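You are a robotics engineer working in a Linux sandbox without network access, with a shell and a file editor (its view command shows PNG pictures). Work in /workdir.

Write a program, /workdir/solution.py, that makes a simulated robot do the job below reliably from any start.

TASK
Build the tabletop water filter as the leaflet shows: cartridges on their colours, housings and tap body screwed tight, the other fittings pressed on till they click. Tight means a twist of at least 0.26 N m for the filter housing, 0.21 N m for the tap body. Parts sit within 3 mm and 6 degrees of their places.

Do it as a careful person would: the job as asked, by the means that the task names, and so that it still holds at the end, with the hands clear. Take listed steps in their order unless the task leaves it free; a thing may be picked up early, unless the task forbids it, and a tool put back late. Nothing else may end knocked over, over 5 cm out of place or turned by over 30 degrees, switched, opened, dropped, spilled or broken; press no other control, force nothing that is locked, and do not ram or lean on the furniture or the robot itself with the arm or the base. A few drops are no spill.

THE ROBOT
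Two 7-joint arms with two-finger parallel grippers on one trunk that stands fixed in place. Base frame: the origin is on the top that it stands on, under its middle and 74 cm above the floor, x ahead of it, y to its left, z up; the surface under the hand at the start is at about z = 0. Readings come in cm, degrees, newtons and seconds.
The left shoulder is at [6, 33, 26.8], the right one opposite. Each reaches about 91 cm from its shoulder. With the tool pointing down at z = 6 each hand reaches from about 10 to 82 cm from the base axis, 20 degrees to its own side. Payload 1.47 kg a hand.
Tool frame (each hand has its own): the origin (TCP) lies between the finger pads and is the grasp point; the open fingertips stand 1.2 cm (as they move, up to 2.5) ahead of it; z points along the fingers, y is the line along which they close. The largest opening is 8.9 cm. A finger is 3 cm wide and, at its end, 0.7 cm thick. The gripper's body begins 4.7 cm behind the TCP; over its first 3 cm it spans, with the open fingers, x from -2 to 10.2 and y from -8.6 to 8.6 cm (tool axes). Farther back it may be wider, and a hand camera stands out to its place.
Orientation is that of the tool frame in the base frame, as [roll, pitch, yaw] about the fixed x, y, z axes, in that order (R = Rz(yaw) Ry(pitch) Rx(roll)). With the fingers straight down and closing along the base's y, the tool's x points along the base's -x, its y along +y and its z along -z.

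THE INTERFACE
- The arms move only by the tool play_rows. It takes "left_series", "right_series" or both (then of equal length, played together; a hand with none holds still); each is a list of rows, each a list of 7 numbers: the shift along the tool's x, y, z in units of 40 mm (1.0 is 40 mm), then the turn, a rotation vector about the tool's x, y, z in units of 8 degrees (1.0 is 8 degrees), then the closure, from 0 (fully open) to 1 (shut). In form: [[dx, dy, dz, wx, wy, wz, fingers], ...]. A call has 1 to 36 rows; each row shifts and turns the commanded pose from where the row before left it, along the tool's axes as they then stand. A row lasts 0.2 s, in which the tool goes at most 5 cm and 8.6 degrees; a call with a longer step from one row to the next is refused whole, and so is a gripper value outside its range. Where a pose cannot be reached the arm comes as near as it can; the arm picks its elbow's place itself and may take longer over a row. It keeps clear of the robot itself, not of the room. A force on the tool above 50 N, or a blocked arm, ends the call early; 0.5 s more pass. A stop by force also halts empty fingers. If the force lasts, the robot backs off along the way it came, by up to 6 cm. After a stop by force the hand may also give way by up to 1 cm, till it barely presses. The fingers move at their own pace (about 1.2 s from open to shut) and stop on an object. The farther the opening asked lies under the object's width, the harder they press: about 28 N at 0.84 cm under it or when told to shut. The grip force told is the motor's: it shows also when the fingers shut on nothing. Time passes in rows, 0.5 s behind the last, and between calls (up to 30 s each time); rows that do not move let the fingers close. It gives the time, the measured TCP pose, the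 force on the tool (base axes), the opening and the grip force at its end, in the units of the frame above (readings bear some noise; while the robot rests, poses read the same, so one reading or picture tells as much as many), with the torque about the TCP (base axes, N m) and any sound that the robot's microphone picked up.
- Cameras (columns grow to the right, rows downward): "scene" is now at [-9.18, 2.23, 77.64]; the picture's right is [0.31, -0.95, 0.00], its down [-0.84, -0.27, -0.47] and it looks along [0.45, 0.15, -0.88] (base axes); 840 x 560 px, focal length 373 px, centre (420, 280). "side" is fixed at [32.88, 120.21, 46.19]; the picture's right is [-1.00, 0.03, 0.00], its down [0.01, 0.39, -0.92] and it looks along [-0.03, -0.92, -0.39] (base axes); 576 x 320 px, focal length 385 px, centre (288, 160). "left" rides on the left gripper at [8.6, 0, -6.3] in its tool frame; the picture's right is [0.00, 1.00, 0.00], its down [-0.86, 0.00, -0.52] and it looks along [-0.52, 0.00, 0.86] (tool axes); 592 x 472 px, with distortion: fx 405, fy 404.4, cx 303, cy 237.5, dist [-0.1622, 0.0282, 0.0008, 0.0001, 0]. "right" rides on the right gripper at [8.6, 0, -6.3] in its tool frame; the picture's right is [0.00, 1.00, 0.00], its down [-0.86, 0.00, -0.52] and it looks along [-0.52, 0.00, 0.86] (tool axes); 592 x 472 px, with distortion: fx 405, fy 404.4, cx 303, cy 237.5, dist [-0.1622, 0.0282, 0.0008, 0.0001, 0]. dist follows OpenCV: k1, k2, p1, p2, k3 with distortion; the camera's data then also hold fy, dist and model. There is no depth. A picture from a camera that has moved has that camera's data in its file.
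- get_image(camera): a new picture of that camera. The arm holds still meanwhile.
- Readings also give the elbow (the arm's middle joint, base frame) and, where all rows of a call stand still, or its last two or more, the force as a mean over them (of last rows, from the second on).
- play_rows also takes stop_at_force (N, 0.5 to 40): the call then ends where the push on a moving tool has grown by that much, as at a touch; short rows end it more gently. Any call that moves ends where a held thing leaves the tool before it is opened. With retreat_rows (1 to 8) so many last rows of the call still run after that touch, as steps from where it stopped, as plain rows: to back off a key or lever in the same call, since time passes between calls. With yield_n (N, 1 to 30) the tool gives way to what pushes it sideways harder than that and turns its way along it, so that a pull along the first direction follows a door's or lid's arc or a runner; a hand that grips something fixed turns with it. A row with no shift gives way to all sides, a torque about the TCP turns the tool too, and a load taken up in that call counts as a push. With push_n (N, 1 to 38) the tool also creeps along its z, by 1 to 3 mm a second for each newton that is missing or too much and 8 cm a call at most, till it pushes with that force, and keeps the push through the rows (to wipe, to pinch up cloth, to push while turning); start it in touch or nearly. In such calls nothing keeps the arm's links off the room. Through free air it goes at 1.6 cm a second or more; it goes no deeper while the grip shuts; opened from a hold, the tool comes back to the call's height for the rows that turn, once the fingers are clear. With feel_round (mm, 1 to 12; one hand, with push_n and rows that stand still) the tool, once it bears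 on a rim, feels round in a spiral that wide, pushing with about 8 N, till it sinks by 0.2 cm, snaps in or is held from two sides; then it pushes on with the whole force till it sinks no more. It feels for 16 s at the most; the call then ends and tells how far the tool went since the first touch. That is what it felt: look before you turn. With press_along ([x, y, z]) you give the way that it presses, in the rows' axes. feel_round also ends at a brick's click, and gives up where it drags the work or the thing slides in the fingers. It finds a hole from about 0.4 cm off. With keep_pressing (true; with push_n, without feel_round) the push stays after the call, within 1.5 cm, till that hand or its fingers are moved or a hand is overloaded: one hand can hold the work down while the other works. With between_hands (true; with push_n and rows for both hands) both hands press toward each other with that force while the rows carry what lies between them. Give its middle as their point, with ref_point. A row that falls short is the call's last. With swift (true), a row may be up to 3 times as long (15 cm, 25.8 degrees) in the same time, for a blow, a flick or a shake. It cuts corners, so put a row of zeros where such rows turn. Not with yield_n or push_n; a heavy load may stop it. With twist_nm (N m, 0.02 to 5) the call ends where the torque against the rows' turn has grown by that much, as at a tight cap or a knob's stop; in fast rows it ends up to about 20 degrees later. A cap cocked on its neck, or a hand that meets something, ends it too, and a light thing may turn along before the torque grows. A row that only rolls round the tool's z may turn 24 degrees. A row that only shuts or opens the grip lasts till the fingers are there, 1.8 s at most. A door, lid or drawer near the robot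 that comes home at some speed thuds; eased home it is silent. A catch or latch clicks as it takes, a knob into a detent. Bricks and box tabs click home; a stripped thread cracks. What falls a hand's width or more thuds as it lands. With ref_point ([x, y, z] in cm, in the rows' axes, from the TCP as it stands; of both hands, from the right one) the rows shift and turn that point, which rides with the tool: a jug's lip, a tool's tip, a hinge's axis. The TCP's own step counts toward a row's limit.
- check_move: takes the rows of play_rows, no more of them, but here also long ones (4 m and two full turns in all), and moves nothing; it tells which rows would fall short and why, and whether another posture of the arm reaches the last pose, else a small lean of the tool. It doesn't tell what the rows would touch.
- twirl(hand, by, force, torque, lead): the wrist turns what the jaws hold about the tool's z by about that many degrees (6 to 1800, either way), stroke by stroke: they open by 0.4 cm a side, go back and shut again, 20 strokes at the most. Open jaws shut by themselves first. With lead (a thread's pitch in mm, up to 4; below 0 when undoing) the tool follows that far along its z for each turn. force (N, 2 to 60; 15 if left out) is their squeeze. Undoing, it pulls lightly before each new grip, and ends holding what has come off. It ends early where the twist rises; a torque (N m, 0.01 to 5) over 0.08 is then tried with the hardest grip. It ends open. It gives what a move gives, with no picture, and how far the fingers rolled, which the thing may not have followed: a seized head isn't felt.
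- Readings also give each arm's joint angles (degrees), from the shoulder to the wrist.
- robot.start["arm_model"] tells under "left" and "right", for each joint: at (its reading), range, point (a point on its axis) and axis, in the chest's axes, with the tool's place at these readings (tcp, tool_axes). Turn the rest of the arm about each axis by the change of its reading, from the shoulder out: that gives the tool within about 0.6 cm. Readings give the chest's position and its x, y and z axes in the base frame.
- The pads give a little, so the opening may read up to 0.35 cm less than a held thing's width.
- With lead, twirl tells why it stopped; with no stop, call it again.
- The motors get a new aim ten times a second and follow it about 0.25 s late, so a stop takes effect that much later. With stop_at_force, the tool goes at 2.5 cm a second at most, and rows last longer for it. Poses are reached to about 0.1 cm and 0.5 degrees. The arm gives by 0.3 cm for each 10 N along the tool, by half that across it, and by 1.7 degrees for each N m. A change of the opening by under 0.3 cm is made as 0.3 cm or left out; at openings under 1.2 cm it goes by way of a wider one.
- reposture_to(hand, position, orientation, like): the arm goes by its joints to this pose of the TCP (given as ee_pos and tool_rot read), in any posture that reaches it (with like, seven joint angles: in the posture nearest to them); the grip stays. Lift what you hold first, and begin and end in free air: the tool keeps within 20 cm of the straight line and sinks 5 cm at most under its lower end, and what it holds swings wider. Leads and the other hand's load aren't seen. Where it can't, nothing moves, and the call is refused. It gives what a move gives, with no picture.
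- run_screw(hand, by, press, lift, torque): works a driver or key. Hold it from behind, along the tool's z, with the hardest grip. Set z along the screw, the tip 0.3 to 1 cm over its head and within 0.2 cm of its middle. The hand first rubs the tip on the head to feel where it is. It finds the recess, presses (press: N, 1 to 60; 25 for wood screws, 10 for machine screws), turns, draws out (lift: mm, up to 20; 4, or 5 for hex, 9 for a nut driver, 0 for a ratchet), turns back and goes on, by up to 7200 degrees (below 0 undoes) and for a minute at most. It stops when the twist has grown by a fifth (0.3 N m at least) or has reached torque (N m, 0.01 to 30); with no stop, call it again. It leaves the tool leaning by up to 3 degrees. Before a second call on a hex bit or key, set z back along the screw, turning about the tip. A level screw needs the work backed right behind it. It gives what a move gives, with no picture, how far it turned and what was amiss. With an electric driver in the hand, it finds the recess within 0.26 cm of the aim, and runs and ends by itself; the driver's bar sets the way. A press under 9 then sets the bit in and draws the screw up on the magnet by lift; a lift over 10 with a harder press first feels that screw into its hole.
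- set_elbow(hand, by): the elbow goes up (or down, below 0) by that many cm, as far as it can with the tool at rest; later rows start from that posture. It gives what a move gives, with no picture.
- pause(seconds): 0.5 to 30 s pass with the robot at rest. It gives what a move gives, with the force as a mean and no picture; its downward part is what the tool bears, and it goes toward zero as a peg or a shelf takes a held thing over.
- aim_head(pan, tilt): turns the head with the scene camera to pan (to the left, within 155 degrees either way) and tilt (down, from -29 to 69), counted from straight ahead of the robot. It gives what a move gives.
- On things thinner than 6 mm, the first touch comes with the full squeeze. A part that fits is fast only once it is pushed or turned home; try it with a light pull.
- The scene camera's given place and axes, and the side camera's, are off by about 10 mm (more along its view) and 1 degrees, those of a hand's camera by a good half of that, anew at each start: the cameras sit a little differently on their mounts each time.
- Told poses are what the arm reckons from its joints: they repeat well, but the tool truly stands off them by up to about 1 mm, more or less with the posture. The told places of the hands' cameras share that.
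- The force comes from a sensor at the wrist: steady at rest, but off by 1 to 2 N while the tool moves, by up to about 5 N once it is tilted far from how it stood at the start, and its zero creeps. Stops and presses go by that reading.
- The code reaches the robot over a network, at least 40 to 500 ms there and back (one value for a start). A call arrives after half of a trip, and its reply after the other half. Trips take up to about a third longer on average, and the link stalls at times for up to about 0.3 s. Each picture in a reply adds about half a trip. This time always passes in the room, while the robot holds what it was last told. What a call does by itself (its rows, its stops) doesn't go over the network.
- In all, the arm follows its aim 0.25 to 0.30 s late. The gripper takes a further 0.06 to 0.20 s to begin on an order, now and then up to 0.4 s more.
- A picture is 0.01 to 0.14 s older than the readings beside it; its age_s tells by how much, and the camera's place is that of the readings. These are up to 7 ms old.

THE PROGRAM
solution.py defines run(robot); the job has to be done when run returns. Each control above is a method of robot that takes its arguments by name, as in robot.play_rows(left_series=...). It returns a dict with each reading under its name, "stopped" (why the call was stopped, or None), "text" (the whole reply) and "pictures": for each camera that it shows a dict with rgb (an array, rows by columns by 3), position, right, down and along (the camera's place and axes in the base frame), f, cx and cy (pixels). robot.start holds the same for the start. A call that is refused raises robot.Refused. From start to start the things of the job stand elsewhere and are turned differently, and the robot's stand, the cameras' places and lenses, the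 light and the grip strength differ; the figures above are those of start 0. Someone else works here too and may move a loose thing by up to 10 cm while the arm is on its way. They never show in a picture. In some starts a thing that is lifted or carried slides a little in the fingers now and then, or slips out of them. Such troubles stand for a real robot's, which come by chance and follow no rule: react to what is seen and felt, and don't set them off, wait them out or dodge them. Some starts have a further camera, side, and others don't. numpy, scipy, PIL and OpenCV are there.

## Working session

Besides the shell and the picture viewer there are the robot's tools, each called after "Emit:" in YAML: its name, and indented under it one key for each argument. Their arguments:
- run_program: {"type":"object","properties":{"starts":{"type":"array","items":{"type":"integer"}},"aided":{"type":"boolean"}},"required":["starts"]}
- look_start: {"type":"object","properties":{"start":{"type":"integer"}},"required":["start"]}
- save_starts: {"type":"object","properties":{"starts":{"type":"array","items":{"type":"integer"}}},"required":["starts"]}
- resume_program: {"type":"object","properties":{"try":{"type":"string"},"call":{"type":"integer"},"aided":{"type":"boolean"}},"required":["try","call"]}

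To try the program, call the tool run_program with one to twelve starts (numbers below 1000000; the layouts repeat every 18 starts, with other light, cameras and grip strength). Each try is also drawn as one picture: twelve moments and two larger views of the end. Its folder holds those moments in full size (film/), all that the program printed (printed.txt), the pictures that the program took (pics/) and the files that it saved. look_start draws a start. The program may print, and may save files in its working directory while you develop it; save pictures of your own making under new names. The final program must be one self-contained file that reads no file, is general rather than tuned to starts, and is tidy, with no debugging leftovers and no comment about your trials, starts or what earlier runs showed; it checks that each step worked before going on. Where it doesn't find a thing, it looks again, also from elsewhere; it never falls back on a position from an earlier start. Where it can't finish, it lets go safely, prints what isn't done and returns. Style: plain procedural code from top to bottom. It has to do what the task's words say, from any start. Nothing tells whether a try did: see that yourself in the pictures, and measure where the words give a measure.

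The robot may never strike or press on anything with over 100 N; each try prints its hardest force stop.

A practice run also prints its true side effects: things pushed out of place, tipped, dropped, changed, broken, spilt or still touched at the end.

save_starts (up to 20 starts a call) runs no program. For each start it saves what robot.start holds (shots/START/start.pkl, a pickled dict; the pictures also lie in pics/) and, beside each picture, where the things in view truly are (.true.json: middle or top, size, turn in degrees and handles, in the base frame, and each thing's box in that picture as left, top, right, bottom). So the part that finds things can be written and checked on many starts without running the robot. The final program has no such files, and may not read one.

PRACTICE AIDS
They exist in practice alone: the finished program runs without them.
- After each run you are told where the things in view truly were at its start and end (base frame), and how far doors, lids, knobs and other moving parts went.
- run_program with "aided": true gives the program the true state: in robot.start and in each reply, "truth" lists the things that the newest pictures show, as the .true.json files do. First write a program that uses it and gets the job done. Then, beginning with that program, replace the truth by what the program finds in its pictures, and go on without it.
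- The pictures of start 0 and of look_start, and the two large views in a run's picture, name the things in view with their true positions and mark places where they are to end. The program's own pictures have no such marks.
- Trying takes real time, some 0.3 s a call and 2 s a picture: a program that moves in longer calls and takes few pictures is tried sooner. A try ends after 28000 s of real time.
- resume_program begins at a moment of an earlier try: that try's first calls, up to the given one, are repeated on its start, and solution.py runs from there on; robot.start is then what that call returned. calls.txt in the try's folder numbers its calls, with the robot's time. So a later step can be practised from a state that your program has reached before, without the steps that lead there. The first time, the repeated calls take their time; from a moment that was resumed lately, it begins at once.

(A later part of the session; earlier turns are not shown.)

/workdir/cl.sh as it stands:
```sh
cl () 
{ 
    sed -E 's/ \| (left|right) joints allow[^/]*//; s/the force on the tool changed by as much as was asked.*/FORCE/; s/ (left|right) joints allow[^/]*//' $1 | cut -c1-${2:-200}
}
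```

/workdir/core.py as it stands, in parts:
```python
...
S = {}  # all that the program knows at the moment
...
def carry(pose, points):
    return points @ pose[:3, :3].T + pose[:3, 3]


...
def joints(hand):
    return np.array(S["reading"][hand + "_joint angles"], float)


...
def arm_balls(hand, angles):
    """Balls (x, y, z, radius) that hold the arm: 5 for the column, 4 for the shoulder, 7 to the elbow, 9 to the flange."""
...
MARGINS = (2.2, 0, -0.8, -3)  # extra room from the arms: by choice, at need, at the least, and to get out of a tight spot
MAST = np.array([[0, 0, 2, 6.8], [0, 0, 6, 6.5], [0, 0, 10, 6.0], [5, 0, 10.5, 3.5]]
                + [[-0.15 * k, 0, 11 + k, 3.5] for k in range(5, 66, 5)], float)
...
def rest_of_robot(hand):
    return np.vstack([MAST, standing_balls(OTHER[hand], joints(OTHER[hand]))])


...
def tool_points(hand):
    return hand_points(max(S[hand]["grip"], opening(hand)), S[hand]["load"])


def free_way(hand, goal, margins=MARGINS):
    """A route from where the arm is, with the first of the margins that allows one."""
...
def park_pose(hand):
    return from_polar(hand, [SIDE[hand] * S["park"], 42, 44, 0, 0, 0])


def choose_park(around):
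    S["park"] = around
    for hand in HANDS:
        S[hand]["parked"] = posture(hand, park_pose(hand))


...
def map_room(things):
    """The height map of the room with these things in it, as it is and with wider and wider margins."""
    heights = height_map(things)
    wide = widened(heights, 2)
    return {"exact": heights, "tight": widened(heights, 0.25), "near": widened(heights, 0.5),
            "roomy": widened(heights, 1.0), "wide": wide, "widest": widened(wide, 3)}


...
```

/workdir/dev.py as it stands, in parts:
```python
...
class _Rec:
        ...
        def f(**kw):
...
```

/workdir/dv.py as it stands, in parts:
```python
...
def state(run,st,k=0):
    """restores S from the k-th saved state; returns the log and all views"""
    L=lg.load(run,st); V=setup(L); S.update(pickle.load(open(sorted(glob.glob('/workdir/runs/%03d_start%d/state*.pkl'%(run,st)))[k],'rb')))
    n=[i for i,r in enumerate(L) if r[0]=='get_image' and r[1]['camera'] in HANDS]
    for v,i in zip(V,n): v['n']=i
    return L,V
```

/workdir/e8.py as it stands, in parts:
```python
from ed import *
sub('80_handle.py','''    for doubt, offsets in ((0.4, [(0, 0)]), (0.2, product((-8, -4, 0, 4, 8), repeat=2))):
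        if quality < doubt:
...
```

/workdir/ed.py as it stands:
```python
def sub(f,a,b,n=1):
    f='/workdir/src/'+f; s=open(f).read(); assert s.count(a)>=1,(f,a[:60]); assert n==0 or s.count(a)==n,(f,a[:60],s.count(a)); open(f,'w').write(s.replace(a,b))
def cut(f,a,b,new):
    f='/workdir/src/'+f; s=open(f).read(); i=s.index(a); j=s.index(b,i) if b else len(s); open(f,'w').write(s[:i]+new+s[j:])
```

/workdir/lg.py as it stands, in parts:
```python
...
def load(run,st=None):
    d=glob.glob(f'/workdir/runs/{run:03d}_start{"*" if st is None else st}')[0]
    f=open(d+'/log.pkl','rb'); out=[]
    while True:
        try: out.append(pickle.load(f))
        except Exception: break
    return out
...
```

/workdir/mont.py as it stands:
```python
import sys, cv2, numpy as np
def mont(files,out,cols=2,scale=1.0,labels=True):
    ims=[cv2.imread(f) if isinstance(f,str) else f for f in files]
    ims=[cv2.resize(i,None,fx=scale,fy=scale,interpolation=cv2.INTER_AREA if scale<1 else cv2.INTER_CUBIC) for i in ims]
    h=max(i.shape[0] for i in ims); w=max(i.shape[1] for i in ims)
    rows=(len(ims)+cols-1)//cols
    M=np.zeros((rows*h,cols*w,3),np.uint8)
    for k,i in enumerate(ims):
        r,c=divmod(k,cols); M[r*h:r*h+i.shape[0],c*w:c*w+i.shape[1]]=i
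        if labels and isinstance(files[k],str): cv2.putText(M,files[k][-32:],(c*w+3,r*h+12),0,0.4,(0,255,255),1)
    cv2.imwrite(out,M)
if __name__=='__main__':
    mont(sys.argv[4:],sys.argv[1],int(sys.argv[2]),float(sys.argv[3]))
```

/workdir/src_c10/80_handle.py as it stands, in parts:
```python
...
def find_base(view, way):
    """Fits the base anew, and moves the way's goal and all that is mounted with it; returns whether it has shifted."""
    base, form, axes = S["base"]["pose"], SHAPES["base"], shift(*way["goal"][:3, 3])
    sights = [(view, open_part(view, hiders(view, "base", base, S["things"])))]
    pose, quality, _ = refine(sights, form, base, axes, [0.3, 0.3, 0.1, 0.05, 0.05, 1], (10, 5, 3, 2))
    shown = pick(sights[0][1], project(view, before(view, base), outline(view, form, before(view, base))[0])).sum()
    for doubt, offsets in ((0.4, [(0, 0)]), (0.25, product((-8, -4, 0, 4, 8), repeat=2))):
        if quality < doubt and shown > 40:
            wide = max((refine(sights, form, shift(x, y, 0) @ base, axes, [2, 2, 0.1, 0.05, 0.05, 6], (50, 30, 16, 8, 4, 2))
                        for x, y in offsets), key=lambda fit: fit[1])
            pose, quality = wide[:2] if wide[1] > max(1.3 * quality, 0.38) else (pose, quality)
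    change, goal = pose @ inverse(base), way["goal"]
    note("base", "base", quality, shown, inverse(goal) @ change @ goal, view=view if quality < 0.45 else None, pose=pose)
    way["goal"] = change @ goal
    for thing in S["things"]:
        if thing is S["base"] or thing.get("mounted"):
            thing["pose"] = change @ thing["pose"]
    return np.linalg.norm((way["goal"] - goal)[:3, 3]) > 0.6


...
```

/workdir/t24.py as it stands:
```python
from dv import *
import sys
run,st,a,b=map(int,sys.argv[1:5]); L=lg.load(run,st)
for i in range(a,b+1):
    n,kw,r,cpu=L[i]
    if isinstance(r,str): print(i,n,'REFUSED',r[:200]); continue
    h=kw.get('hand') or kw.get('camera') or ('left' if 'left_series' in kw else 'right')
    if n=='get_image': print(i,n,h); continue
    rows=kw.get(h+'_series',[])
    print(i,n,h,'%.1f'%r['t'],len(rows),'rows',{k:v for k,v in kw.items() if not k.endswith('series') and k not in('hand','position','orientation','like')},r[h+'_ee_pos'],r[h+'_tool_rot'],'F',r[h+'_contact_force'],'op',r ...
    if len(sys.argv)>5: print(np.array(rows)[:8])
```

Emit:
run_program:
  starts: [42,31,41,44]
  aided: true

```text
start 42: the program ran to its end; ended at 961 s after 455 calls; force stops 0; side effects: wp body is still touched; picture: runs/014_start42/film.png
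truly, at the start (base frame, cm): filter base middle [28.0, -1.3, 3.1], turned -90.0 degrees; sealing ring middle [21.4, 38.6, 1.4], turned -90.0 degrees; yellow cartridge middle [45.7, 9.2, 4.6], turned -113.0 degrees; sealing ring middle [21.4, 30.0, 1.4], turned -90.0 degrees; black cartridge middle [26.4, 48.9, 4.6], turned -154.0 degrees; sealing ring middle [21.4, 21.4, 1.4], turned -90.0 degrees; green cartridge middle [29.9, 27.7, 5.1], turned -134.0 degrees; tap washer middle [23.5, -47.1, 1.5], turned -89.0 degrees; drip well middle [31.8, -46.9, 1.4], turned -89.0 degrees; drip grid middle [31.7, -37.6, 1.8], turned -89.0 degrees; filter housing middle [49.6, 45.5, 2.8], turned 43.0 degrees; filter housing middle [38.6, 30.0, 5.6], turned -90.0 degrees; filter housing middle [38.6, 21.4, 5.6], turned -90.0 degrees; red elbow middle [23.8, -24.0, 1.1], turned 122.0 degrees; pressure gauge middle [13.2, -10.7, 1.7], turned -122.0 degrees; flow knob middle [2.2, -13.8, 1.1], turned -118.0 degrees
truly, at the end (base frame, cm): filter base middle [28.0, -1.3, 3.1], turned -90.0 degrees; sealing ring middle [31.4, 10.7, 3.9], turned -155.0 degrees; yellow cartridge middle [31.4, 10.7, 8.3], turned -101.0 degrees; sealing ring middle [31.5, -6.3, 3.9], turned -14.0 degrees; black cartridge middle [31.5, 2.2, 8.3], turned 114.0 degrees; sealing ring middle [31.5, 2.1, 3.9], turned -129.0 degrees; green cartridge middle [31.5, -6.3, 8.3], turned 175.0 degrees; tap washer middle [23.9, -6.8, 4.0], turned 104.0 degrees; drip well middle [24.3, -13.4, 4.6], turned -90.0 degrees; drip grid middle [32.9, 27.9, 1.8], turned -50.0 degrees; filter housing middle [31.5, -6.3, 9.2], turned 38.0 degrees; filter housing middle [31.5, 10.7, 9.2], turned -106.0 degrees; filter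 housing middle [31.5, 2.2, 9.2], turned -129.0 degrees; red elbow middle [23.8, -24.0, 1.1], turned 122.0 degrees; pressure gauge middle [13.2, -10.7, 1.7], turned -122.0 degrees; flow knob middle [2.2, -13.8, 1.1], turned -118.0 degrees
ERR drip grid Trouble('no hand finds a way to move it')
ERR tap body Trouble('there is no free spot for it')
960 2336 48

start 31: the program ran to its end; ended at 544 s after 253 calls; force stops 0; side effects: none; picture: runs/014_start31/film.png
truly, at the start (base frame, cm): filter base middle [31.7, 23.9, 3.1], turned -32.0 degrees; sealing ring middle [26.4, 63.6, 1.4], turned -90.0 degrees; yellow cartridge middle [37.1, 45.8, 5.1], turned 86.0 degrees; sealing ring middle [26.4, 55.0, 1.4], turned -90.0 degrees; black cartridge middle [57.7, 47.7, 4.6], turned 4.0 degrees; sealing ring middle [26.4, 46.4, 1.4], turned -90.0 degrees; green cartridge middle [34.0, 56.1, 5.1], turned 103.0 degrees; tap washer middle [25.8, -25.1, 1.5], turned -91.0 degrees; drip well middle [34.1, -25.2, 1.4], turned -91.0 degrees; drip grid middle [34.2, -15.9, 1.8], turned -91.0 degrees; filter housing middle [12.5, 64.8, 2.8], turned -108.0 degrees; filter housing middle [43.6, 55.0, 5.6], turned -90.0 degrees; filter housing middle [43.6, 46.4, 5.6], turned -90.0 degrees; red elbow middle [46.2, 0.8, 0.8], turned 75.0 degrees; orange elbow middle [20.7, -14.4, 0.8], turned -27.0 degrees; pressure gauge middle [38.1, 2.8, 1.7], turned -38.0 degrees
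truly, at the end (base frame, cm): filter base middle [31.7, 23.9, 3.1], turned -31.0 degrees; sealing ring middle [30.5, 28.7, 3.9], turned 11.0 degrees; yellow cartridge middle [23.2, 33.1, 8.3], turned -136.0 degrees; sealing ring middle [23.3, 33.1, 3.9], turned 143.0 degrees; black cartridge middle [57.7, 47.7, 4.6], turned 4.0 degrees; sealing ring middle [37.7, 24.2, 4.6], turned -64.0 degrees; green cartridge middle [37.8, 24.3, 8.3], turned 49.0 degrees; tap washer middle [25.8, -25.1, 1.5], turned -91.0 degrees; drip well middle [34.1, -25.2, 1.4], turned -91.0 degrees; drip grid middle [34.2, -15.9, 1.8], turned -91.0 degrees; filter housing middle [12.5, 64.8, 2.8], turned -108.0 degrees; filter housing middle [23.2, 33.1, 9.2], turned 147.0 degrees; filter housing middle [43.3, 46.3, 5.6], turned -89.0 degrees; red elbow middle [46.2, 0.8, 0.8], turned 75.0 degrees; orange elbow middle [20.7, -14.4, 0.8], turned -27.0 degrees; pressure gauge middle [38.1, 2.8, 1.7], turned -38.0 degrees
ERR ring Trouble('no hand finds a way to move it')
ERR black cartridge Trouble('no hand finds a way to move it')
ERR housing Trouble('it did not go on in many tries')
ERR housing Trouble('it did not go on in many tries')
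ERR tap washer Trouble('it did not go on in many tries')
544 1150 67

start 41: the program ran to its end; ended at 1023 s after 459 calls; force stops 0; side effects: wp body is still touched; picture: runs/014_start41/film.png
truly, at the start (base frame, cm): filter base middle [27.2, -5.2, 3.1], turned -88.0 degrees; sealing ring middle [21.0, 38.3, 1.4], turned -91.0 degrees; yellow cartridge middle [58.3, 7.5, 4.6], turned 18.0 degrees; sealing ring middle [20.8, 29.7, 1.4], turned -91.0 degrees; black cartridge middle [54.2, 22.7, 4.6], turned -16.0 degrees; sealing ring middle [20.7, 21.1, 1.4], turned -91.0 degrees; green cartridge middle [28.6, 30.3, 5.1], turned -173.0 degrees; tap washer middle [22.1, -46.2, 1.5], turned -94.0 degrees; drip well middle [30.4, -46.8, 1.4], turned -94.0 degrees; drip grid middle [31.1, -37.5, 1.8], turned -94.0 degrees; filter housing middle [9.6, 47.2, 2.8], turned 133.0 degrees; filter housing middle [38.0, 29.4, 5.6], turned -91.0 degrees; filter housing middle [37.9, 20.8, 5.6], turned -91.0 degrees; red elbow middle [22.6, -58.7, 0.8], turned -128.0 degrees; pressure gauge middle [7.0, -17.0, 1.7], turned -118.0 degrees; flow knob middle [22.6, -39.6, 1.6], turned -94.0 degrees
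truly, at the end (base frame, cm): filter base middle [27.1, -5.2, 3.1], turned -88.0 degrees; sealing ring middle [30.5, -1.6, 3.9], turned 178.0 degrees; yellow cartridge middle [30.2, 6.9, 8.3], turned -58.0 degrees; sealing ring middle [30.8, -10.1, 3.9], turned 13.0 degrees; black cartridge middle [30.5, -1.6, 8.3], turned -65.0 degrees; sealing ring middle [30.3, 6.9, 3.9], turned -78.0 degrees; green cartridge middle [30.8, -10.1, 8.3], turned 133.0 degrees; tap washer middle [23.3, -10.8, 4.0], turned 89.0 degrees; drip well middle [23.6, -17.6, 4.6], turned 92.0 degrees; drip grid middle [23.5, -17.7, 5.4], turned -88.0 degrees; filter housing middle [30.8, -10.1, 9.2], turned 64.0 degrees; filter housing middle [30.5, -1.6, 9.2], turned -149.0 degrees; filter housing middle [30.2, 6.9, 9.2], turned -116.0 degrees; red elbow middle [22.6, -58.7, 0.8], turned -128.0 degrees; pressure gauge middle [7.0, -17.0, 1.7], turned -118.0 degrees; flow knob middle [22.6, -39.6, 1.6], turned -94.0 degrees
ERR drip grid Trouble('no hand finds a way to move it')
ERR tap body Trouble('there is no free spot for it')
1023 2521 53

start 44: the program ran to its end; ended at 1044 s after 455 calls; force stops 0; side effects: wp spout is still touched; picture: runs/014_start44/film.png
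truly, at the start (base frame, cm): filter base middle [32.7, -8.6, 3.1], turned -89.0 degrees; sealing ring middle [27.0, 32.7, 1.4], turned -90.0 degrees; yellow cartridge middle [55.1, 8.7, 4.6], turned 131.0 degrees; sealing ring middle [27.0, 24.1, 1.4], turned -90.0 degrees; black cartridge middle [29.0, 41.9, 4.6], turned 63.0 degrees; sealing ring middle [27.0, 15.5, 1.4], turned -90.0 degrees; green cartridge middle [38.0, 22.2, 5.1], turned 88.0 degrees; tap washer middle [26.5, -50.3, 1.5], turned -94.0 degrees; drip well middle [34.8, -50.9, 1.4], turned -94.0 degrees; drip grid middle [35.5, -41.6, 1.8], turned -94.0 degrees; filter housing middle [35.8, 29.0, 3.3], turned -123.0 degrees; filter housing middle [44.2, 24.0, 5.6], turned -90.0 degrees; filter housing middle [44.2, 15.4, 5.6], turned -90.0 degrees; red elbow middle [29.0, -62.0, 0.8], turned -80.0 degrees; orange elbow middle [21.6, -34.8, 0.8], turned -111.0 degrees; pressure gauge middle [16.8, -18.3, 1.7], turned -167.0 degrees
truly, at the end (base frame, cm): filter base middle [32.7, -8.6, 3.1], turned -89.0 degrees; sealing ring middle [36.3, -13.6, 3.9], turned 160.0 degrees; yellow cartridge middle [36.0, 3.5, 8.3], turned 135.0 degrees; sealing ring middle [36.1, -5.1, 3.9], turned 61.0 degrees; black cartridge middle [36.2, -5.0, 8.3], turned -4.0 degrees; sealing ring middle [36.0, 3.5, 3.9], turned -119.0 degrees; green cartridge middle [36.3, -13.6, 8.3], turned 40.0 degrees; tap washer middle [28.8, -14.2, 4.0], turned 98.0 degrees; drip well middle [29.0, -20.8, 4.6], turned -89.0 degrees; drip grid middle [37.8, 23.7, 1.8], turned -51.0 degrees; filter housing middle [36.3, -13.6, 9.2], turned 143.0 degrees; filter housing middle [36.2, -5.1, 9.2], turned -140.0 degrees; filter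 housing middle [36.0, 3.4, 9.2], turned -104.0 degrees; red elbow middle [29.0, -62.0, 0.8], turned -80.0 degrees; orange elbow middle [21.6, -34.8, 0.8], turned -111.0 degrees; pressure gauge middle [16.8, -18.3, 1.7], turned -167.0 degrees
ERR drip grid Trouble('no hand finds a way to move it')
ERR tap body Trouble('no hand finds a way to move it')
ERR flow knob Trouble('no hand finds a way to move it')
ERR orange elbow Trouble('no hand finds a way to move it')
ERR red elbow Trouble('no hand finds a way to move it')
ERR gauge Trouble('no hand finds a way to move it')
ERR spout Trouble('there is no free spot for it')
1044 2459 80
```

```bash
cd /workdir; . ./cl.sh; for s in 42 41 44 31; do echo == $s; cl runs/014_start$s/notes.txt 170 | grep -E '^[0-9]' | grep -E 'TROUBLE|ERROR|LOST|MOVED|calib' | head -30; done
```

```text
== 42
27 49 calibrated right 0.71 0.39
39 72 calibrated left 0.76 0.39
56 114 TROUBLE the ring has slid in the fingers
334 713 TROUBLE the drip grid does not sit right
342 727 TROUBLE the drip grid has slid in the fingers
363 767 LOST the drip grid is not where it was
373 789 TROUBLE the drip grid has slid in the fingers
380 803 ERROR drip grid Trouble('no hand finds a way to move it') 
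393 830 TROUBLE the tap body has slid in the fingers
455 960 ERROR tap body Trouble('there is no free spot for it') 
== 41
27 53 calibrated right 0.74 0.41
39 81 calibrated left 0.74 0.41
363 798 TROUBLE the drip grid does not sit right
364 800 ERROR drip grid Trouble('no hand finds a way to move it') 
398 879 TROUBLE the tap body has slid in the fingers
459 1023 ERROR tap body Trouble('there is no free spot for it')  
== 44
25 49 calibrated right 0.62 0.38
37 76 calibrated left 0.72 0.38
63 139 TROUBLE the ring has slid in the fingers
335 761 TROUBLE the drip grid does not sit right
345 783 MOVED the drip grid lies differently
350 796 MOVED the drip grid lies differently
362 819 TROUBLE the drip grid has slid in the fingers
373 844 ERROR drip grid Trouble('no hand finds a way to move it') 
414 934 TROUBLE a move was refused: row 3 steps farther than a row can; nothing moved 
427 960 TROUBLE the tap body has slid in the fingers
440 990 ERROR tap body Trouble('no hand finds a way to move it') 
440 990 ERROR flow knob Trouble('no hand finds a way to move it') 
440 990 ERROR orange elbow Trouble('no hand finds a way to move it') 
440 990 ERROR red elbow Trouble('no hand finds a way to move it') 
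440 990 ERROR gauge Trouble('no hand finds a way to move it') 
453 1038 TROUBLE the spout has slid in the fingers 
455 1044 ERROR spout Trouble('there is no free spot for it') 
== 31
27 57 calibrated right 0.65 0.42
39 84 calibrated left 0.65 0.42
81 185 TROUBLE no fingertip gets at the ring
82 187 ERROR ring Trouble('no hand finds a way to move it') 
112 256 ERROR black cartridge Trouble('no hand finds a way to move it')  
182 441 TROUBLE the right hand did not get there right hand out of reach, approached as far as the arm can: row 1 (row 1: the arm would meet the other arm; short by 2.8 c
184 445 TROUBLE the right hand did not get there right hand out of reach, approached as far as the arm can: row 1 (row 1: the arm would meet the other arm; short by 2.8 c
186 448 TROUBLE the right hand did not get there right hand out of reach, approached as far as the arm can: row 1 (row 1: the arm would meet the other arm; short by 2.8 c
188 450 TROUBLE the right hand did not get there right hand out of reach, approached as far as the arm can: row 1 (row 1: the arm would meet the other arm; short by 2.8 c
190 453 TROUBLE the right hand did not get there right hand out of reach, approached as far as the arm can: row 1 (row 1: the arm would meet the other arm; short by 2.8 c
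192 456 TROUBLE the right hand did not get there right hand out of reach, approached as far as the arm can: row 1 (row 1: the arm would meet the other arm; short by 2.8 c
194 459 TROUBLE the right hand did not get there right hand out of reach, approached as far as the arm can: row 1 (row 1: the arm would meet the other arm; short by 2.8 c
196 461 TROUBLE the right hand did not get there right hand out of reach, approached as far as the arm can: row 1 (row 1: the arm would meet the other arm; short by 2.8 c
198 464 TROUBLE the right hand did not get there right hand out of reach, approached as far as the arm can: row 1 (row 1: the arm would meet the other arm; short by 2.8 c
200 467 TROUBLE the right hand did not get there right hand out of reach, approached as far as the arm can: row 1 (row 1: the arm would meet the other arm; short by 2.8 c
202 470 TROUBLE the right hand did not get there right hand out of reach, approached as far as the arm can: row 1 (row 1: the arm would meet the other arm; short by 2.8 c
204 473 TROUBLE the right hand did not get there right hand out of reach, approached as far as the arm can: row 1 (row 1: the arm would meet the other arm; short by 2.8 c
205 474 ERROR housing Trouble('it did not go on in many tries') 
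206 476 TROUBLE the right hand did not get there right hand out of reach, approached as far as the arm can: row 1 (row 1: the arm would meet the other arm; short by 2.8 c
208 478 TROUBLE the right hand did not get there right hand out of reach, approached as far as the arm can: row 1 (row 1: the arm would meet the other arm; short by 2.8 c
210 481 TROUBLE the right hand did not get there right hand out of reach, approached as far as the arm can: row 1 (row 1: the arm would meet the other arm; short by 2.8 c
212 484 TROUBLE the right hand did not get there right hand out of reach, approached as far as the arm can: row 1 (row 1: the arm would meet the other arm; short by 2.8 c
214 487 TROUBLE the right hand did not get there right hand out of reach, approached as far as the arm can: row 1 (row 1: the arm would meet the other arm; short by 2.8 c
216 490 TROUBLE the right hand did not get there right hand out of reach, approached as far as the arm can: row 1 (row 1: the arm would meet the other arm; short by 2.8 c
218 492 TROUBLE the right hand did not get there right hand out of reach, approached as far as the arm can: row 1 (row 1: the arm would meet the other arm; short by 2.8 c
220 495 TROUBLE the right hand did not get there right hand out of reach, approached as far as the arm can: row 1 (row 1: the arm would meet the other arm; short by 2.8 c
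222 498 TROUBLE the right hand did not get there right hand out of reach, approached as far as the arm can: row 1 (row 1: the arm would meet the other arm; short by 2.8 c
224 501 TROUBLE the right hand did not get there right hand out of reach, approached as far as the arm can: row 1 (row 1: the arm would meet the other arm; short by 2.8 c
226 504 TROUBLE the right hand did not get there right hand out of reach, approached as far as the arm can: row 1 (row 1: the arm would meet the other arm; short by 2.8 c
228 507 TROUBLE the right hand did not get there right hand out of reach, approached as far as the arm can: row 1 (row 1: the arm would meet the other arm; short by 2.8 c
```

```bash
cd /workdir && . ./cl.sh; for a in "42 322 400" "41 350 402" "44 322 374"; do set -- $a; echo == $1; cl runs/014_start$1/notes.txt 165 | grep -E '^[0-9]' | awk -v a=$2 -v b=$3 '$1>=a && $1<=b'; done
```

```text
== 42
326 698 see drip grid 0.47 [-0.06 -0.12 0 0.01 -0.01 -0.35]
327 701 down drip grid -0.07 [-0.05 0 0.05 -0.42 -0.22 0.02] None
328 702 grip drip grid 1.27 28.0
330 706 held drip grid 0.33 [-0.02 0 0 -0.10 -0.09 0.15] | 0.37 [0.01 0 -0.01 0.29 0.69 -0.31]
330 706 base base 0.80 43 [-0.07 0.02 -0.04 0 0 -0.10]
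331 710 touch drip grid 0.15 [0.11 -0.06] [-0.20 -0.10 1.10 0.02 0 0.02] 
334 713 base base 0.82 54 [-0.29 0.19 -0.11 0 0 -0.16]
334 713 after drip grid 0.32 [0.08 0.06 0.81 0.34 16.2 3.30] true [-0.09 -0.36 0.30 0 -90.0]
334 713 TROUBLE the drip grid does not sit right
335 714 PLAN drip grid left True 14.3 16.3 1.30 0.80 [24.4 -13.1 4.74]
337 719 see drip grid 0.51 [0.07 -0.15 0.18 -0.78 -11.8 -4.59]
338 722 down drip grid 0.03 [0.15 0.05 0.02 -0.12 -0.01 -0.19] None
339 724 grip drip grid 1.27 28.2
342 727 held drip grid 0.26 [-1.51 0.14 0.39 -0.04 -0.18 0.33] | 0.31 [-1.77 0.11 1.35 -0.13 -3.64 0.60]
342 727 base base 0 0 [-0.97 0.62 -0.32 0 0 0]
342 727 TROUBLE the drip grid has slid in the fingers
346 735 held drip grid 0.25 [-1.47 0.12 0.40 0 -0.01 0.30] | 0.29 [-2.03 0.15 1.46 -0.08 -16.8 -0.19]
347 738 set drip grid 0.87
351 743 held drip grid 0.19 [-1.57 0.11 0.37 0.01 -0.16 0.31] | 0.29 [-1.29 0.14 0.24 0.19 -4.51 -0.61]
352 746 set drip grid 0.92
356 752 held drip grid 0.21 [-1.49 0.20 0.25 0.01 -0.14 -1.33] | 0.31 [-1.82 0.16 0.82 -0.09 -16.5 -0.30]
358 758 held drip grid 0.31 [-1.56 0.13 -0.11 -0.01 0.04 -0.23] | 0.33 [-2.04 0.24 0.25 -0.35 -14.8 -3.38]
359 761 set drip grid -0.06
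361 765 PLAN drip grid left True 24.2 18.4 1.30 0.80 [40.9 -5.08 -0.49]
363 767 see drip grid 0.28 [-0.14 0.38 0.33 -0.03 0.04 2.78]
363 767 LOST the drip grid is not where it was
367 774 finds drip grid [[0.79 [40.7 -5.32 1.33] 1.00]]
367 774 PLAN drip grid left True 15.0 18.4 1.30 0.80 [40.7 -5.32 0]
369 781 see drip grid 0.59 [-0.07 0.05 0.01 0 0.01 0.41]
370 784 down drip grid 0.03 [0.07 -0.02 -0.01 -0.08 -0.09 -0.02] None
371 786 grip drip grid 1.27 27.8
373 789 held drip grid 0.44 [-0.08 -0.04 -0.03 0.10 -0.30 0.62] | 0.49 [-0.04 -0.03 -0.13 0.71 0.11 0.65]
373 789 base base 0.19 7 [-2.27 0.97 -0.67 0 0 0.39]
373 789 TROUBLE the drip grid has slid in the fingers
377 797 held drip grid 0.46 [0.01 0.01 -0.01 -0.04 0.16 -0.87] | 0.50 [0 -0.01 -0.04 0 0.38 -1.18]
378 801 set drip grid 0.09
380 803 ERROR drip grid Trouble('no hand finds a way to move it') 
380 803 PLAN tap body right True 0 22.5 2.80 0.80 [40.7 -35.5 0.51]
387 819 see tap body 0.57 [-0.09 0.06 0 -0.02 0.07 0.86]
388 823 down tap body -0.07 [0.08 0.08 0.07 0.15 0.06 0.36] None
389 825 grip tap body 2.75 27.5
393 830 held tap body 0.63 [-0.08 0.01 0 -0.23 0.26 -0.29] | 0.63 [-0.11 0.01 0.02 -0.25 0.53 0.33]
393 830 base base 0.21 126 [0.95 -1.57 -1.18 -0.03 -0.17 -2.42]
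393 830 TROUBLE the tap body has slid in the fingers
397 839 held tap body 0.47 [-0.01 0 -0.01 0.13 0.17 0.08] | 0.46 [-0.03 0 0 0.20 0.44 -0.28]
398 842 set tap body 1.43
400 846 held tap body 0.53 [0 0 0 0.10 -0.11 0.29] | 0.53 [0.01 0 0 0.11 -0.21 0.92]
== 41
350 779 felt drip grid 1.49 [0.06 -0.10] 
352 782 touch drip grid 1.49 [0.02 0.20] [-0.20 0.20 0.80 -0.02 0 0] 
353 783 push 2.50 [-0.40 -0.20 3.00] [0.02 0.02 -0.01] 
355 786 felt drip grid 1.49 [-0.02 0.22] 
357 789 touch drip grid 1.46 [-0.12 -0.10] [0.10 -0.30 -0.20 0.04 0.03 -0.02] 
358 791 push 2.50 [1.70 1.60 2.50] [-0.12 0.03 -0.06] 
360 795 felt drip grid 0.10 [-0.10 -0.22] 
363 798 base base 0.62 59 [0.44 0.11 -0.08 0 0 0.39]
363 798 after drip grid 0.40 [0.03 -0.02 0.83 3.10 -17.1 -4.69] true [-0.32 0.49 0.30 0 -88.0]
363 798 TROUBLE the drip grid does not sit right
364 800 ERROR drip grid Trouble('no hand finds a way to move it') 
364 800 PLAN tap body right False 0 0 2.80 0.80 [38.9 -20.7 1.40]
368 818 see tap body 0.52 [-0.03 -0.10 -0.08 -0.95 0.15 0]
369 822 down tap body -0.02 [0.02 -0.01 0.02 -0.01 0.05 0.17] None
370 824 grip tap body 2.76 28.1
372 827 held tap body 0.53 [-0.02 -0.01 -0.03 0 -0.01 0] | 0.54 [0.02 -0.01 -0.06 -0.01 0.31 0]
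373 831 set tap body 0.07
375 834 PLAN tap body right False 20.0 70.0 2.80 0.80 [42.2 7.72 1.40]
377 836 see tap body 0.49 [-0.02 0.23 -0.04 -0.32 -0.01 0]
378 840 down tap body 0.01 [0.01 -0.03 -0.01 0.03 -0.11 -0.17] None
379 842 grip tap body 2.76 27.9
384 851 held tap body 0.50 [0.03 -0.01 -0.01 0 -0.02 -0.47] | 0.50 [0.04 -0.01 -0.02 0.01 0.03 -0.47]
385 855 set tap body 0.39
387 857 PLAN tap body right True 0 12.3 2.80 0.80 [47.5 12.4 0.01]
392 866 see tap body 0.56 [-0.09 0.10 0.01 -0.13 -0.03 0.13]
393 870 down tap body 0.04 [0.10 0.02 -0.03 -0.10 0 0.03] None
394 871 grip tap body 2.76 28.1
396 877 held tap body 0.57 [-0.09 -0.01 -0.05 0.07 0.37 -0.05] | 0.58 [-0.04 -0.01 -0.09 0.18 0.11 0.33]
396 877 base base 0.48 106 [0.32 0.71 -0.08 0 0.01 -0.83]
398 879 held tap body 0.62 [0.01 0 -0.01 -0.03 0.08 -0.10] | 0.62 [0.05 0 -0.05 -0.04 -0.28 -0.69]
398 879 base base 0.33 111 [1.04 2.83 -0.33 0 0 0.14]
398 879 TROUBLE the tap body has slid in the fingers
402 889 held tap body 0.57 [0 0 0 0.08 -0.09 0.06] | 0.56 [0.04 0 -0.02 0.12 -0.43 0.43]
== 44
322 742 grip drip grid 1.25 28.4
326 747 held drip grid 0.41 [0.02 0 0 -0.01 -0.02 0.71] | 0.42 [0.13 0 -0.09 -0.08 -0.13 0.39]
326 747 base base 0.72 31 [0.03 -0.03 0 0 0 0.02]
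327 750 touch drip grid 1.52 [0.01 0.05] [0 -0.30 0.90 0 -0.01 0.01] 
328 751 push 2.50 [0.40 0.40 2.70] [0.04 -0.04 0.01] 
330 754 felt drip grid 1.53 [0.06 0.07] 
332 759 touch drip grid 0.13 [-0.18 0.06] [-0.10 -0.10 0.90 0 -0.02 0.01] 
335 761 base base 0.69 39 [0.20 -0.15 -0.01 0 0 0.12]
335 761 after drip grid 0.66 [-0.32 0.09 -0.25 -0.23 -4.96 -0.20] true [0.19 0.30 0.30 0 -89.0]
335 761 TROUBLE the drip grid does not sit right
336 763 PLAN drip grid left True 0 6.40 1.30 0.50 [28.9 -20.8 3.69]
345 783 see drip grid 0.46 [-0.26 -0.26 0.09 -7.73 0.08 -179.6]
345 783 MOVED the drip grid lies differently
345 783 PLAN drip grid left False 30.0 30.0 1.30 0.30 [28.6 -20.5 3.75]
350 796 see drip grid 0.55 [-0.29 -0.21 0.57 -0.09 0.05 -179.0]
350 796 MOVED the drip grid lies differently
350 796 PLAN drip grid left True 15.0 6.28 1.30 0.80 [28.9 -20.8 4.31]
355 808 see drip grid 0.56 [0.21 0.12 0.34 -0.03 0.02 -0.09]
356 812 down drip grid -0.01 [0 -0.05 0 -0.03 0.11 -0.07] None
357 813 grip drip grid 1.25 28.0
360 817 held drip grid 0.39 [0.04 -0.01 0.01 0.04 0.14 -0.23] | 0.41 [-0.11 -0.03 0 0.27 1.94 0.38]
360 817 base base 0.67 32 [0.50 -0.42 0 0 0 0.15]
362 819 held drip grid 0.37 [-0.01 -0.01 0 0.01 0.02 -0.25] | 0.36 [-0.61 0 1.57 0.11 -5.94 -0.45]
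362 819 base base 0.49 27 [2.07 -1.82 -0.09 0 0 0.23]
362 819 TROUBLE the drip grid has slid in the fingers
370 836 held drip grid 0.40 [-0.03 -0.01 0 0.02 0.26 -0.61] | 0.47 [-0.31 0.03 0.34 -0.34 -1.19 0.33]
371 840 set drip grid -0.76
373 844 ERROR drip grid Trouble('no hand finds a way to move it') 
373 844 PLAN tap body right False 20.0 0 6.30 0.80 [33.8 -30.8 1.90]
```

```bash
cd /workdir && cat > e9.py <<'EOF'
from ed import *
sub('80_handle.py','''    way["goal"] = change @ goal
    for thing in S["things"]:
        if thing is S["base"] or thing.get("mounted"):
''','''    way["goal"], S["base"]["pose"] = change @ goal, pose
    for thing in S["things"]:
        if thing.get("mounted"):
''')
EOF
python3 e9.py; python3 build.py; . ./cl.sh; for a in "31 39 184" ; do set -- $a; echo == $1; cl runs/014_start$1/notes.txt 165 | grep -E '^[0-9]' | grep -vE ' (base base|grip|stroke) ' | awk -v a=$2 -v b=$3 '$1>=a && $1<=b'; done;  for a in "42 46 66" "44 50 70"; do set -- $a; echo == $1; cl runs/014_start$1/notes.txt 165 | grep -E '^[0-9]' | awk -v a=$2 -v b=$3 '$1>=a && $1<=b'; done
```

```text
== 31
39 84 calibrated left 0.65 0.42
42 92 things [base ring  peg t housi housi housi green yello miner ring ring ring red e orang flow  gauge drip  tap w tap b drip  spout]
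42 92 PLAN ring left True 15.0 14.6 0.80 0.80 [26.3 55.0 1.20]
45 108 see ring 0.73 [-0.01 -0.05 -0.02 0.05 -0.15 -0.51]
46 112 down ring -0.22 [-0.10 -0.03 0.20 0.32 -0.05 0.10] None
49 119 held ring 0.54 [-0.26 0.11 -0.03 0.91 -6.26 3.27] | 0.74 [-0.15 0.19 -0.20 4.38 -10.0 3.75]
51 121 held ring 0.78 [0.11 0.04 0 -0.41 -0.30 2.08] | 0.78 [0.12 0.03 -0.03 -0.43 -0.06 2.06]
52 124 touch ring 0.03 [0.07 0.01] [-0.10 -0.40 0 0.06 0 -0.03] 
55 128 after ring 0.68 [-0.02 0.07 -0.05 -0.34 -0.44 0.83] true [0.09 -0.09 -0.10 0 144.0]
55 128 PLAN ring left True 15.0 14.7 0.80 0.80 [26.3 63.6 1.20]
60 139 see ring 0.72 [0.15 -0.08 -0.01 0.05 0.07 3.80]
61 142 down ring -0.22 [-0.07 -0.02 0.21 -0.08 -0.08 -0.19] None
65 156 held ring 0.78 [-0.21 0.18 -0.06 -1.45 -1.29 3.54] | 0.79 [-0.14 0.13 -0.25 -0.31 -0.58 2.70]
66 159 touch ring -0.01 [-0.06 0.07] [0 -0.20 -0.20 0.03 -0.02 0] 
69 162 after ring 0.78 [0.07 0.03 -0.02 0.25 -0.08 0.20] true [-0.08 0.05 -0.10 0 11.0]
69 162 PLAN ring left True 15.0 14.7 0.80 0.80 [26.3 46.4 1.20]
71 167 see ring 0.69 [-0.16 -0.18 -0.01 -0.02 -0.12 1.47]
72 171 down ring -0.32 [-0.10 0.04 0.30 0.16 -0.01 -0.10] None
77 179 held ring 0.77 [-0.17 0.15 -0.03 1.31 -1.15 3.39] | 0.77 [-0.17 0.13 -0.11 2.06 -0.96 2.58]
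78 182 touch ring 0.04 [0.01 0.04] [-0.10 0 0.10 0 0 0.01] 
81 185 after ring 0.71 [0.01 0 0.72 3.77 -13.5 -2.78] true [0.06 -0.06 -0.30 14.0 -64.0]
81 185 TROUBLE no fingertip gets at the ring
82 187 ERROR ring Trouble('no hand finds a way to move it') 
82 187 PLAN yellow cartridge left True 15.0 14.8 3.80 0.80 [37.0 45.9 0.51]
84 196 see yellow cartridge 0.65 [-0.26 -0.32 -0.01 -0.04 -0.04 0.32]
85 200 down yellow cartridge -0.01 [0.04 -0.02 0.02 0.05 -0.01 0.01] None
90 209 held yellow cartridge 0.61 [-0.05 0.01 0 0.08 0.13 0.34] | 0.60 [-0.06 0.01 0.01 0.14 0.18 0.19]
91 215 touch yellow cartridge -0.06 [-0.04 -0.03] [-0.10 0 0.60 0.01 0.04 0.01] 
94 218 after yellow cartridge 0.68 [0.03 -0.03 -0.06 -0.04 -0.52 0.40] true [-0.01 0.01 -0.10 0 -136.0]
112 256 finds black cartridge [[0.40 [46.1 50.9 2.00] -0.12]]
112 256 ERROR black cartridge Trouble('no hand finds a way to move it')  
112 256 PLAN green cartridge left True 0 0.24 3.80 0.80 [33.9 56.1 0.51]
115 274 see green cartridge 0.72 [-0.49 -0.29 -0.01 0.11 -0.05 1.87]
116 278 down green cartridge 0.02 [0 -0.02 -0.02 0.05 -0.21 0.19] None
121 285 held green cartridge 0.64 [0 0 -0.01 -0.12 0.26 -0.60] | 0.63 [0 0 -0.01 -0.20 0.30 -1.34]
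122 291 touch green cartridge 0.07 [0.06 0.03] [-0.20 0.20 0.90 -0.03 0.01 0] 
125 293 after green cartridge 0.68 [-0.07 -0.06 0.05 -0.48 0.30 0.95] true [0.04 0 -0.10 0 49.0]
125 293 PLAN housing left False 0 0 5.60 0.80 [43.6 55.0 0.50]
129 301 see housing 0.62 [-0.41 -0.09 0.07 0.36 -0.34 -3.08]
130 305 down housing -0.08 [0.02 -0.09 0.08 0.03 -0.19 -0.15] None
137 318 held housing 0.43 [-0.01 0.01 -0.02 0.06 0.41 0.13] | 0.44 [-0.01 0.01 -0.02 0.07 0.45 0.20]
138 322 set housing 0.17
140 325 PLAN housing right True 0 0.23 5.60 0.80 [13.8 6.26 0]
148 347 see housing 0.65 [-0.07 -0.04 0.09 -0.23 0.58 0.70]
149 351 down housing 0.03 [0.07 -0.07 -0.03 0.08 0.27 -0.03] None
152 357 held housing 0.56 [-0.09 -0.01 -0.05 -0.01 -0.13 0.03] | 0.56 [-0.08 -0.01 -0.06 -0.03 -0.17 0.11]
154 362 held housing 0.60 [0.01 0.01 -0.03 -0.11 -0.21 0.19] | 0.60 [0.03 0.01 -0.04 -0.10 -0.28 0.33]
155 366 touch housing 0.85 [-0.01 0] [-0.30 -0.50 0.80 -0.05 -0.03 -0.01] 
172 428 twist 0.22 140.9 
173 429 twist 0.23 140.0 
174 430 twist 0.16 139.4 
175 432 twist 0.23 138.5 
176 433 twist 0.17 137.7 
177 434 twist 0.26 136.5 
178 436 twist 0.61 136.0 
181 439 after housing 0.59 [-0.01 -0.08 0.11 -0.87 0.54 1.27] true [-0.06 -0.08 0.30 0 147.0]
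181 439 PLAN housing left True 0 0.22 5.60 0.80 [43.5 46.4 0.50]
182 441 TROUBLE the right hand did not get there right hand out of reach, approached as far as the arm can: row 1 (row 1: the arm would meet the other arm; short by 
183 443 PLAN housing left True 0 0.22 5.60 0.80 [43.5 46.4 0.50]
184 445 TROUBLE the right hand did not get there right hand out of reach, approached as far as the arm can: row 1 (row 1: the arm would meet the other arm; short by 
== 42
49 101 see ring 0.72 [0.04 0.04 0.01 0.06 -0.01 -0.74]
50 104 down ring -0.08 [0 0 0.09 -0.22 -0.05 -0.06] None
51 106 eased [-0.30 0.40 2.40 0.05 0.03 -0.01] [-0.01 0 0.09 -0.22 0.15 -0.06]
52 107 grip ring 0.35 25.7
56 114 held ring 0.08 [-0.11 0.09 -0.01 0.20 -1.31 -0.61] | 0.45 [-0.26 0.04 -0.19 4.16 -3.27 -0.04]
56 114 base base 0.67 184 [-0.02 0.04 0.05 0 0 0.08]
56 114 TROUBLE the ring has slid in the fingers
60 120 held ring 0.61 [-0.19 -0.32 -0.02 -2.34 2.80 -4.70] | 0.65 [-0.08 -0.32 -0.31 -3.67 5.50 -5.76]
62 122 held ring 0.62 [0.02 -0.06 -0.05 -0.65 0.48 -1.05] | 0.67 [0.20 -0.01 -0.34 -0.83 3.21 -2.27]
63 126 set ring -0.13
65 129 PLAN ring right True 0 0.01 0.80 0.80 [40.7 0.18 0]
== 44
50 117 grip ring 0.40 26.0
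52 120 held ring 0.74 [-0.16 0.16 -0.08 -2.06 -0.08 2.55] | 0.77 [-0.06 0.08 -0.32 -0.88 1.04 2.17]
52 120 base base 0.60 120 [-0.04 -0.03 -0.07 0 0 0.02]
53 123 touch ring 0.05 [0.01 -0.01] [-0.10 0.30 0 -0.04 0 0] 
56 126 base base 0.66 120 [0.03 -0.01 -0.01 0 0 0.05]
56 126 after ring 0.71 [-0.03 -0.04 -0.05 0.09 -0.40 -0.48] true [0.03 -0.02 -0.10 0 -118.0]
56 126 PLAN ring right True 15.0 14.9 0.80 0.80 [26.9 24.1 1.20]
58 130 see ring 0.67 [-0.03 -0.15 -0.03 0.13 0 3.66]
59 133 down ring -0.11 [0.04 0.11 0.12 -0.10 -0.12 0.23] None
60 134 eased [-0.30 -0.70 2.70 -0.04 -0.03 -0.01] [0.04 0.11 0.12 -0.10 -0.12 0.23]
61 136 grip ring 0.40 25.7
63 139 held ring 0.50 [-0.30 -0.16 -0.03 2.07 -4.59 3.36] | 0.46 [-0.35 -0.17 0.28 0.99 -9.11 1.54]
63 139 base base 0.62 175 [-0.03 -0.02 0.03 -0.01 -0.01 -0.14]
63 139 TROUBLE the ring has slid in the fingers
67 147 held ring 0.50 [-0.26 0.43 -0.03 5.43 0.37 3.29] | 0.55 [-0.18 0.50 -0.20 7.62 0.64 4.04]
69 149 held ring 0.56 [0.04 0.13 -0.02 1.44 -0.63 1.69] | 0.57 [0.13 0.12 -0.15 1.81 -0.21 2.30]
70 153 set ring -0.27
```

```bash
cd /workdir && python3 t24.py 14 31 176 185 | cut -c1-220; cat > t45.py <<'EOF'
from dv import *
import glob
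def at(run,st,n):
    L,V=state(run,st,0); F=sorted(glob.glob('runs/%03d_start%d/state*.pkl'%(run,st)))
    S.update(pickle.load(open([f for f in F if int(f[-8:-4])<=n][-1],'rb'))); core.note=lambda *a,**k:None
    S['reading']=[r for _,_,r,_ in L[:n+1] if not isinstance(r,str) and 'left_ee_pos' in r][-1]; S['fine']={}; S['room']=map_room(S['things']); return L,V
if __name__=='__main__':
    L,V=at(14,31,181); print(L[182][2]['text'][-600:]); print(joints('left'),joints('right'),S['park'],S['margin'])
    for n in (181,182):
        S['reading']=[r for _,_,r,_ in L[:n+1] if 'left_ee_pos' in r][-1]; S['margin']=0
        pose,balls=arm_balls('right',joints('right')); others=rest_of_robot('right'); P=tool_points('right'); skin=carry(pose,P)
        d=np.linalg.norm(skin[:,None]-others[:,:3],axis=2)-others[:,3]; i,j=np.unravel_index(d.argmin(),d.shape); print(n,pose[:3,3].round(1),'skin %.1f %s o%d'%(d.min(),P[i].round(1),j-len(MAST)),others[j].round(1))
        d=np.linalg.norm(balls[9:,None,:3]-others[:,:3],axis=2)-balls[9:,3:]-others[:,3]; i,j=np.unravel_index(d.argmin(),d.shape); print('  ball %.1f b%d o%d'%(d.min(),i+9,j-len(MAST)),others[j].round(1),balls[i+9].round(1))
    choose_park(115)
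    for m in MARGINS:
        w=free_way('right',park_pose('right'),(m,)); print(m,w and ([p[:3,3].round(1) for p in w[0]],len(w[1])))
EOF
python3 t45.py
```

```text
176 play_rows right 433.1 2 rows {} [23.48, 32.96, 13.16] [-179.8, 0.5, 137.7] F [1.9, -4.4, 0.8] op 5.48 25.6  
177 play_rows right 434.4 2 rows {} [23.48, 32.95, 13.16] [-179.8, 0.5, 136.5] F [2.2, -3.3, 0.4] op 5.48 25.4  
178 play_rows right 435.7 2 rows {} [23.48, 32.95, 13.15] [-179.7, 0.7, 136.0] F [1.5, -10.2, 4.8] op 5.48 25.9  
179 play_rows right 437.6 1 rows {} [23.48, 32.95, 13.14] [-179.6, 0.8, 135.9] F [0.5, -0.2, 0.5] op 6.24 0.1  
180 play_rows right 439.1 2 rows {} [23.38, 33.1, 16.43] [-179.9, 0.3, 135.4] F [0.6, -0.1, 0.6] op 6.24 0.0  
181 get_image right
182 play_rows right 441.2 2 rows {} [23.39, 33.08, 16.39] [-179.8, 0.3, 135.4] F [0.2, -0.1, 0.6] op 6.24 0.1  
183 play_rows left 443.3 1 rows {} [-33.52, 47.46, 43.91] [-180.0, -0.1, 159.9] F [0.4, 0.0, 0.4] op 6.24 0.1  
184 play_rows right 444.9 2 rows {} [23.38, 33.09, 16.39] [-179.8, 0.3, 135.4] F [0.5, -0.1, 0.5] op 6.24 0.1  
185 play_rows left 446.0 1 rows {} [-33.52, 47.46, 43.93] [-180.0, -0.1, 159.9] F [0.5, 0.1, 0.3] op 6.24 0.0  
3.39, 33.08, 16.39]
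right_tool_rot: [-179.8, 0.3, 135.4]
right_contact_force: [0.2, -0.1, 0.6]
right_torque: [0.0, 0.01, 0.0]
right_opening: 6.24
right_gripper_force: 0.1
right_joint angles: [63.5, 51.8, 24.1, 53.6, -19.3, 78.2, -52.2]
right_elbow: [15.69, -8.8, 41.09]
right hand out of reach, approached as far as the arm can: row 1 (row 1: the arm would meet the other arm; short by 2.8 cm and 0.0 degrees)
right joints allow a turn about the tool's z of: [240.0, 0.0]
chest position: [-0.0, 0.02, 26.81]
chest axes: [[1.0, 0.0, 0.0], [0.0, 1.0, 0.0], [0.0, 0.0, 1.0]]
head pan, tilt: [24.9, 59.6]
[-154.3   -7.6   -4.9   90.2   -0.7   97.3    0.6] [ 63.5  51.8  24.1  53.5 -19.3  78.2 -52.2] 160 0
181 [23.4 33.1 16.5] skin 1.0 [10.3 -1.4 -6.7] o6 [ 9.  39.3 26.8  6. ]
  ball 4.1 b22 o8 [10.2 37.7 39.7  5.5] [23.3 33.3 41.5  4.4]
182 [23.3 33.1 16.4] skin 1.1 [10.3 -1.4 -6.7] o6 [ 9.  39.3 26.8  6. ]
  ball 4.1 b22 o8 [10.2 37.7 39.7  5.5] [23.3 33.3 41.4  4.4]
2.2 None
0 None
-0.8 ([array([23.4, 33.1, 19.2])], 3)
-3 ([array([23.4, 33.1, 19.2])], 3)
```

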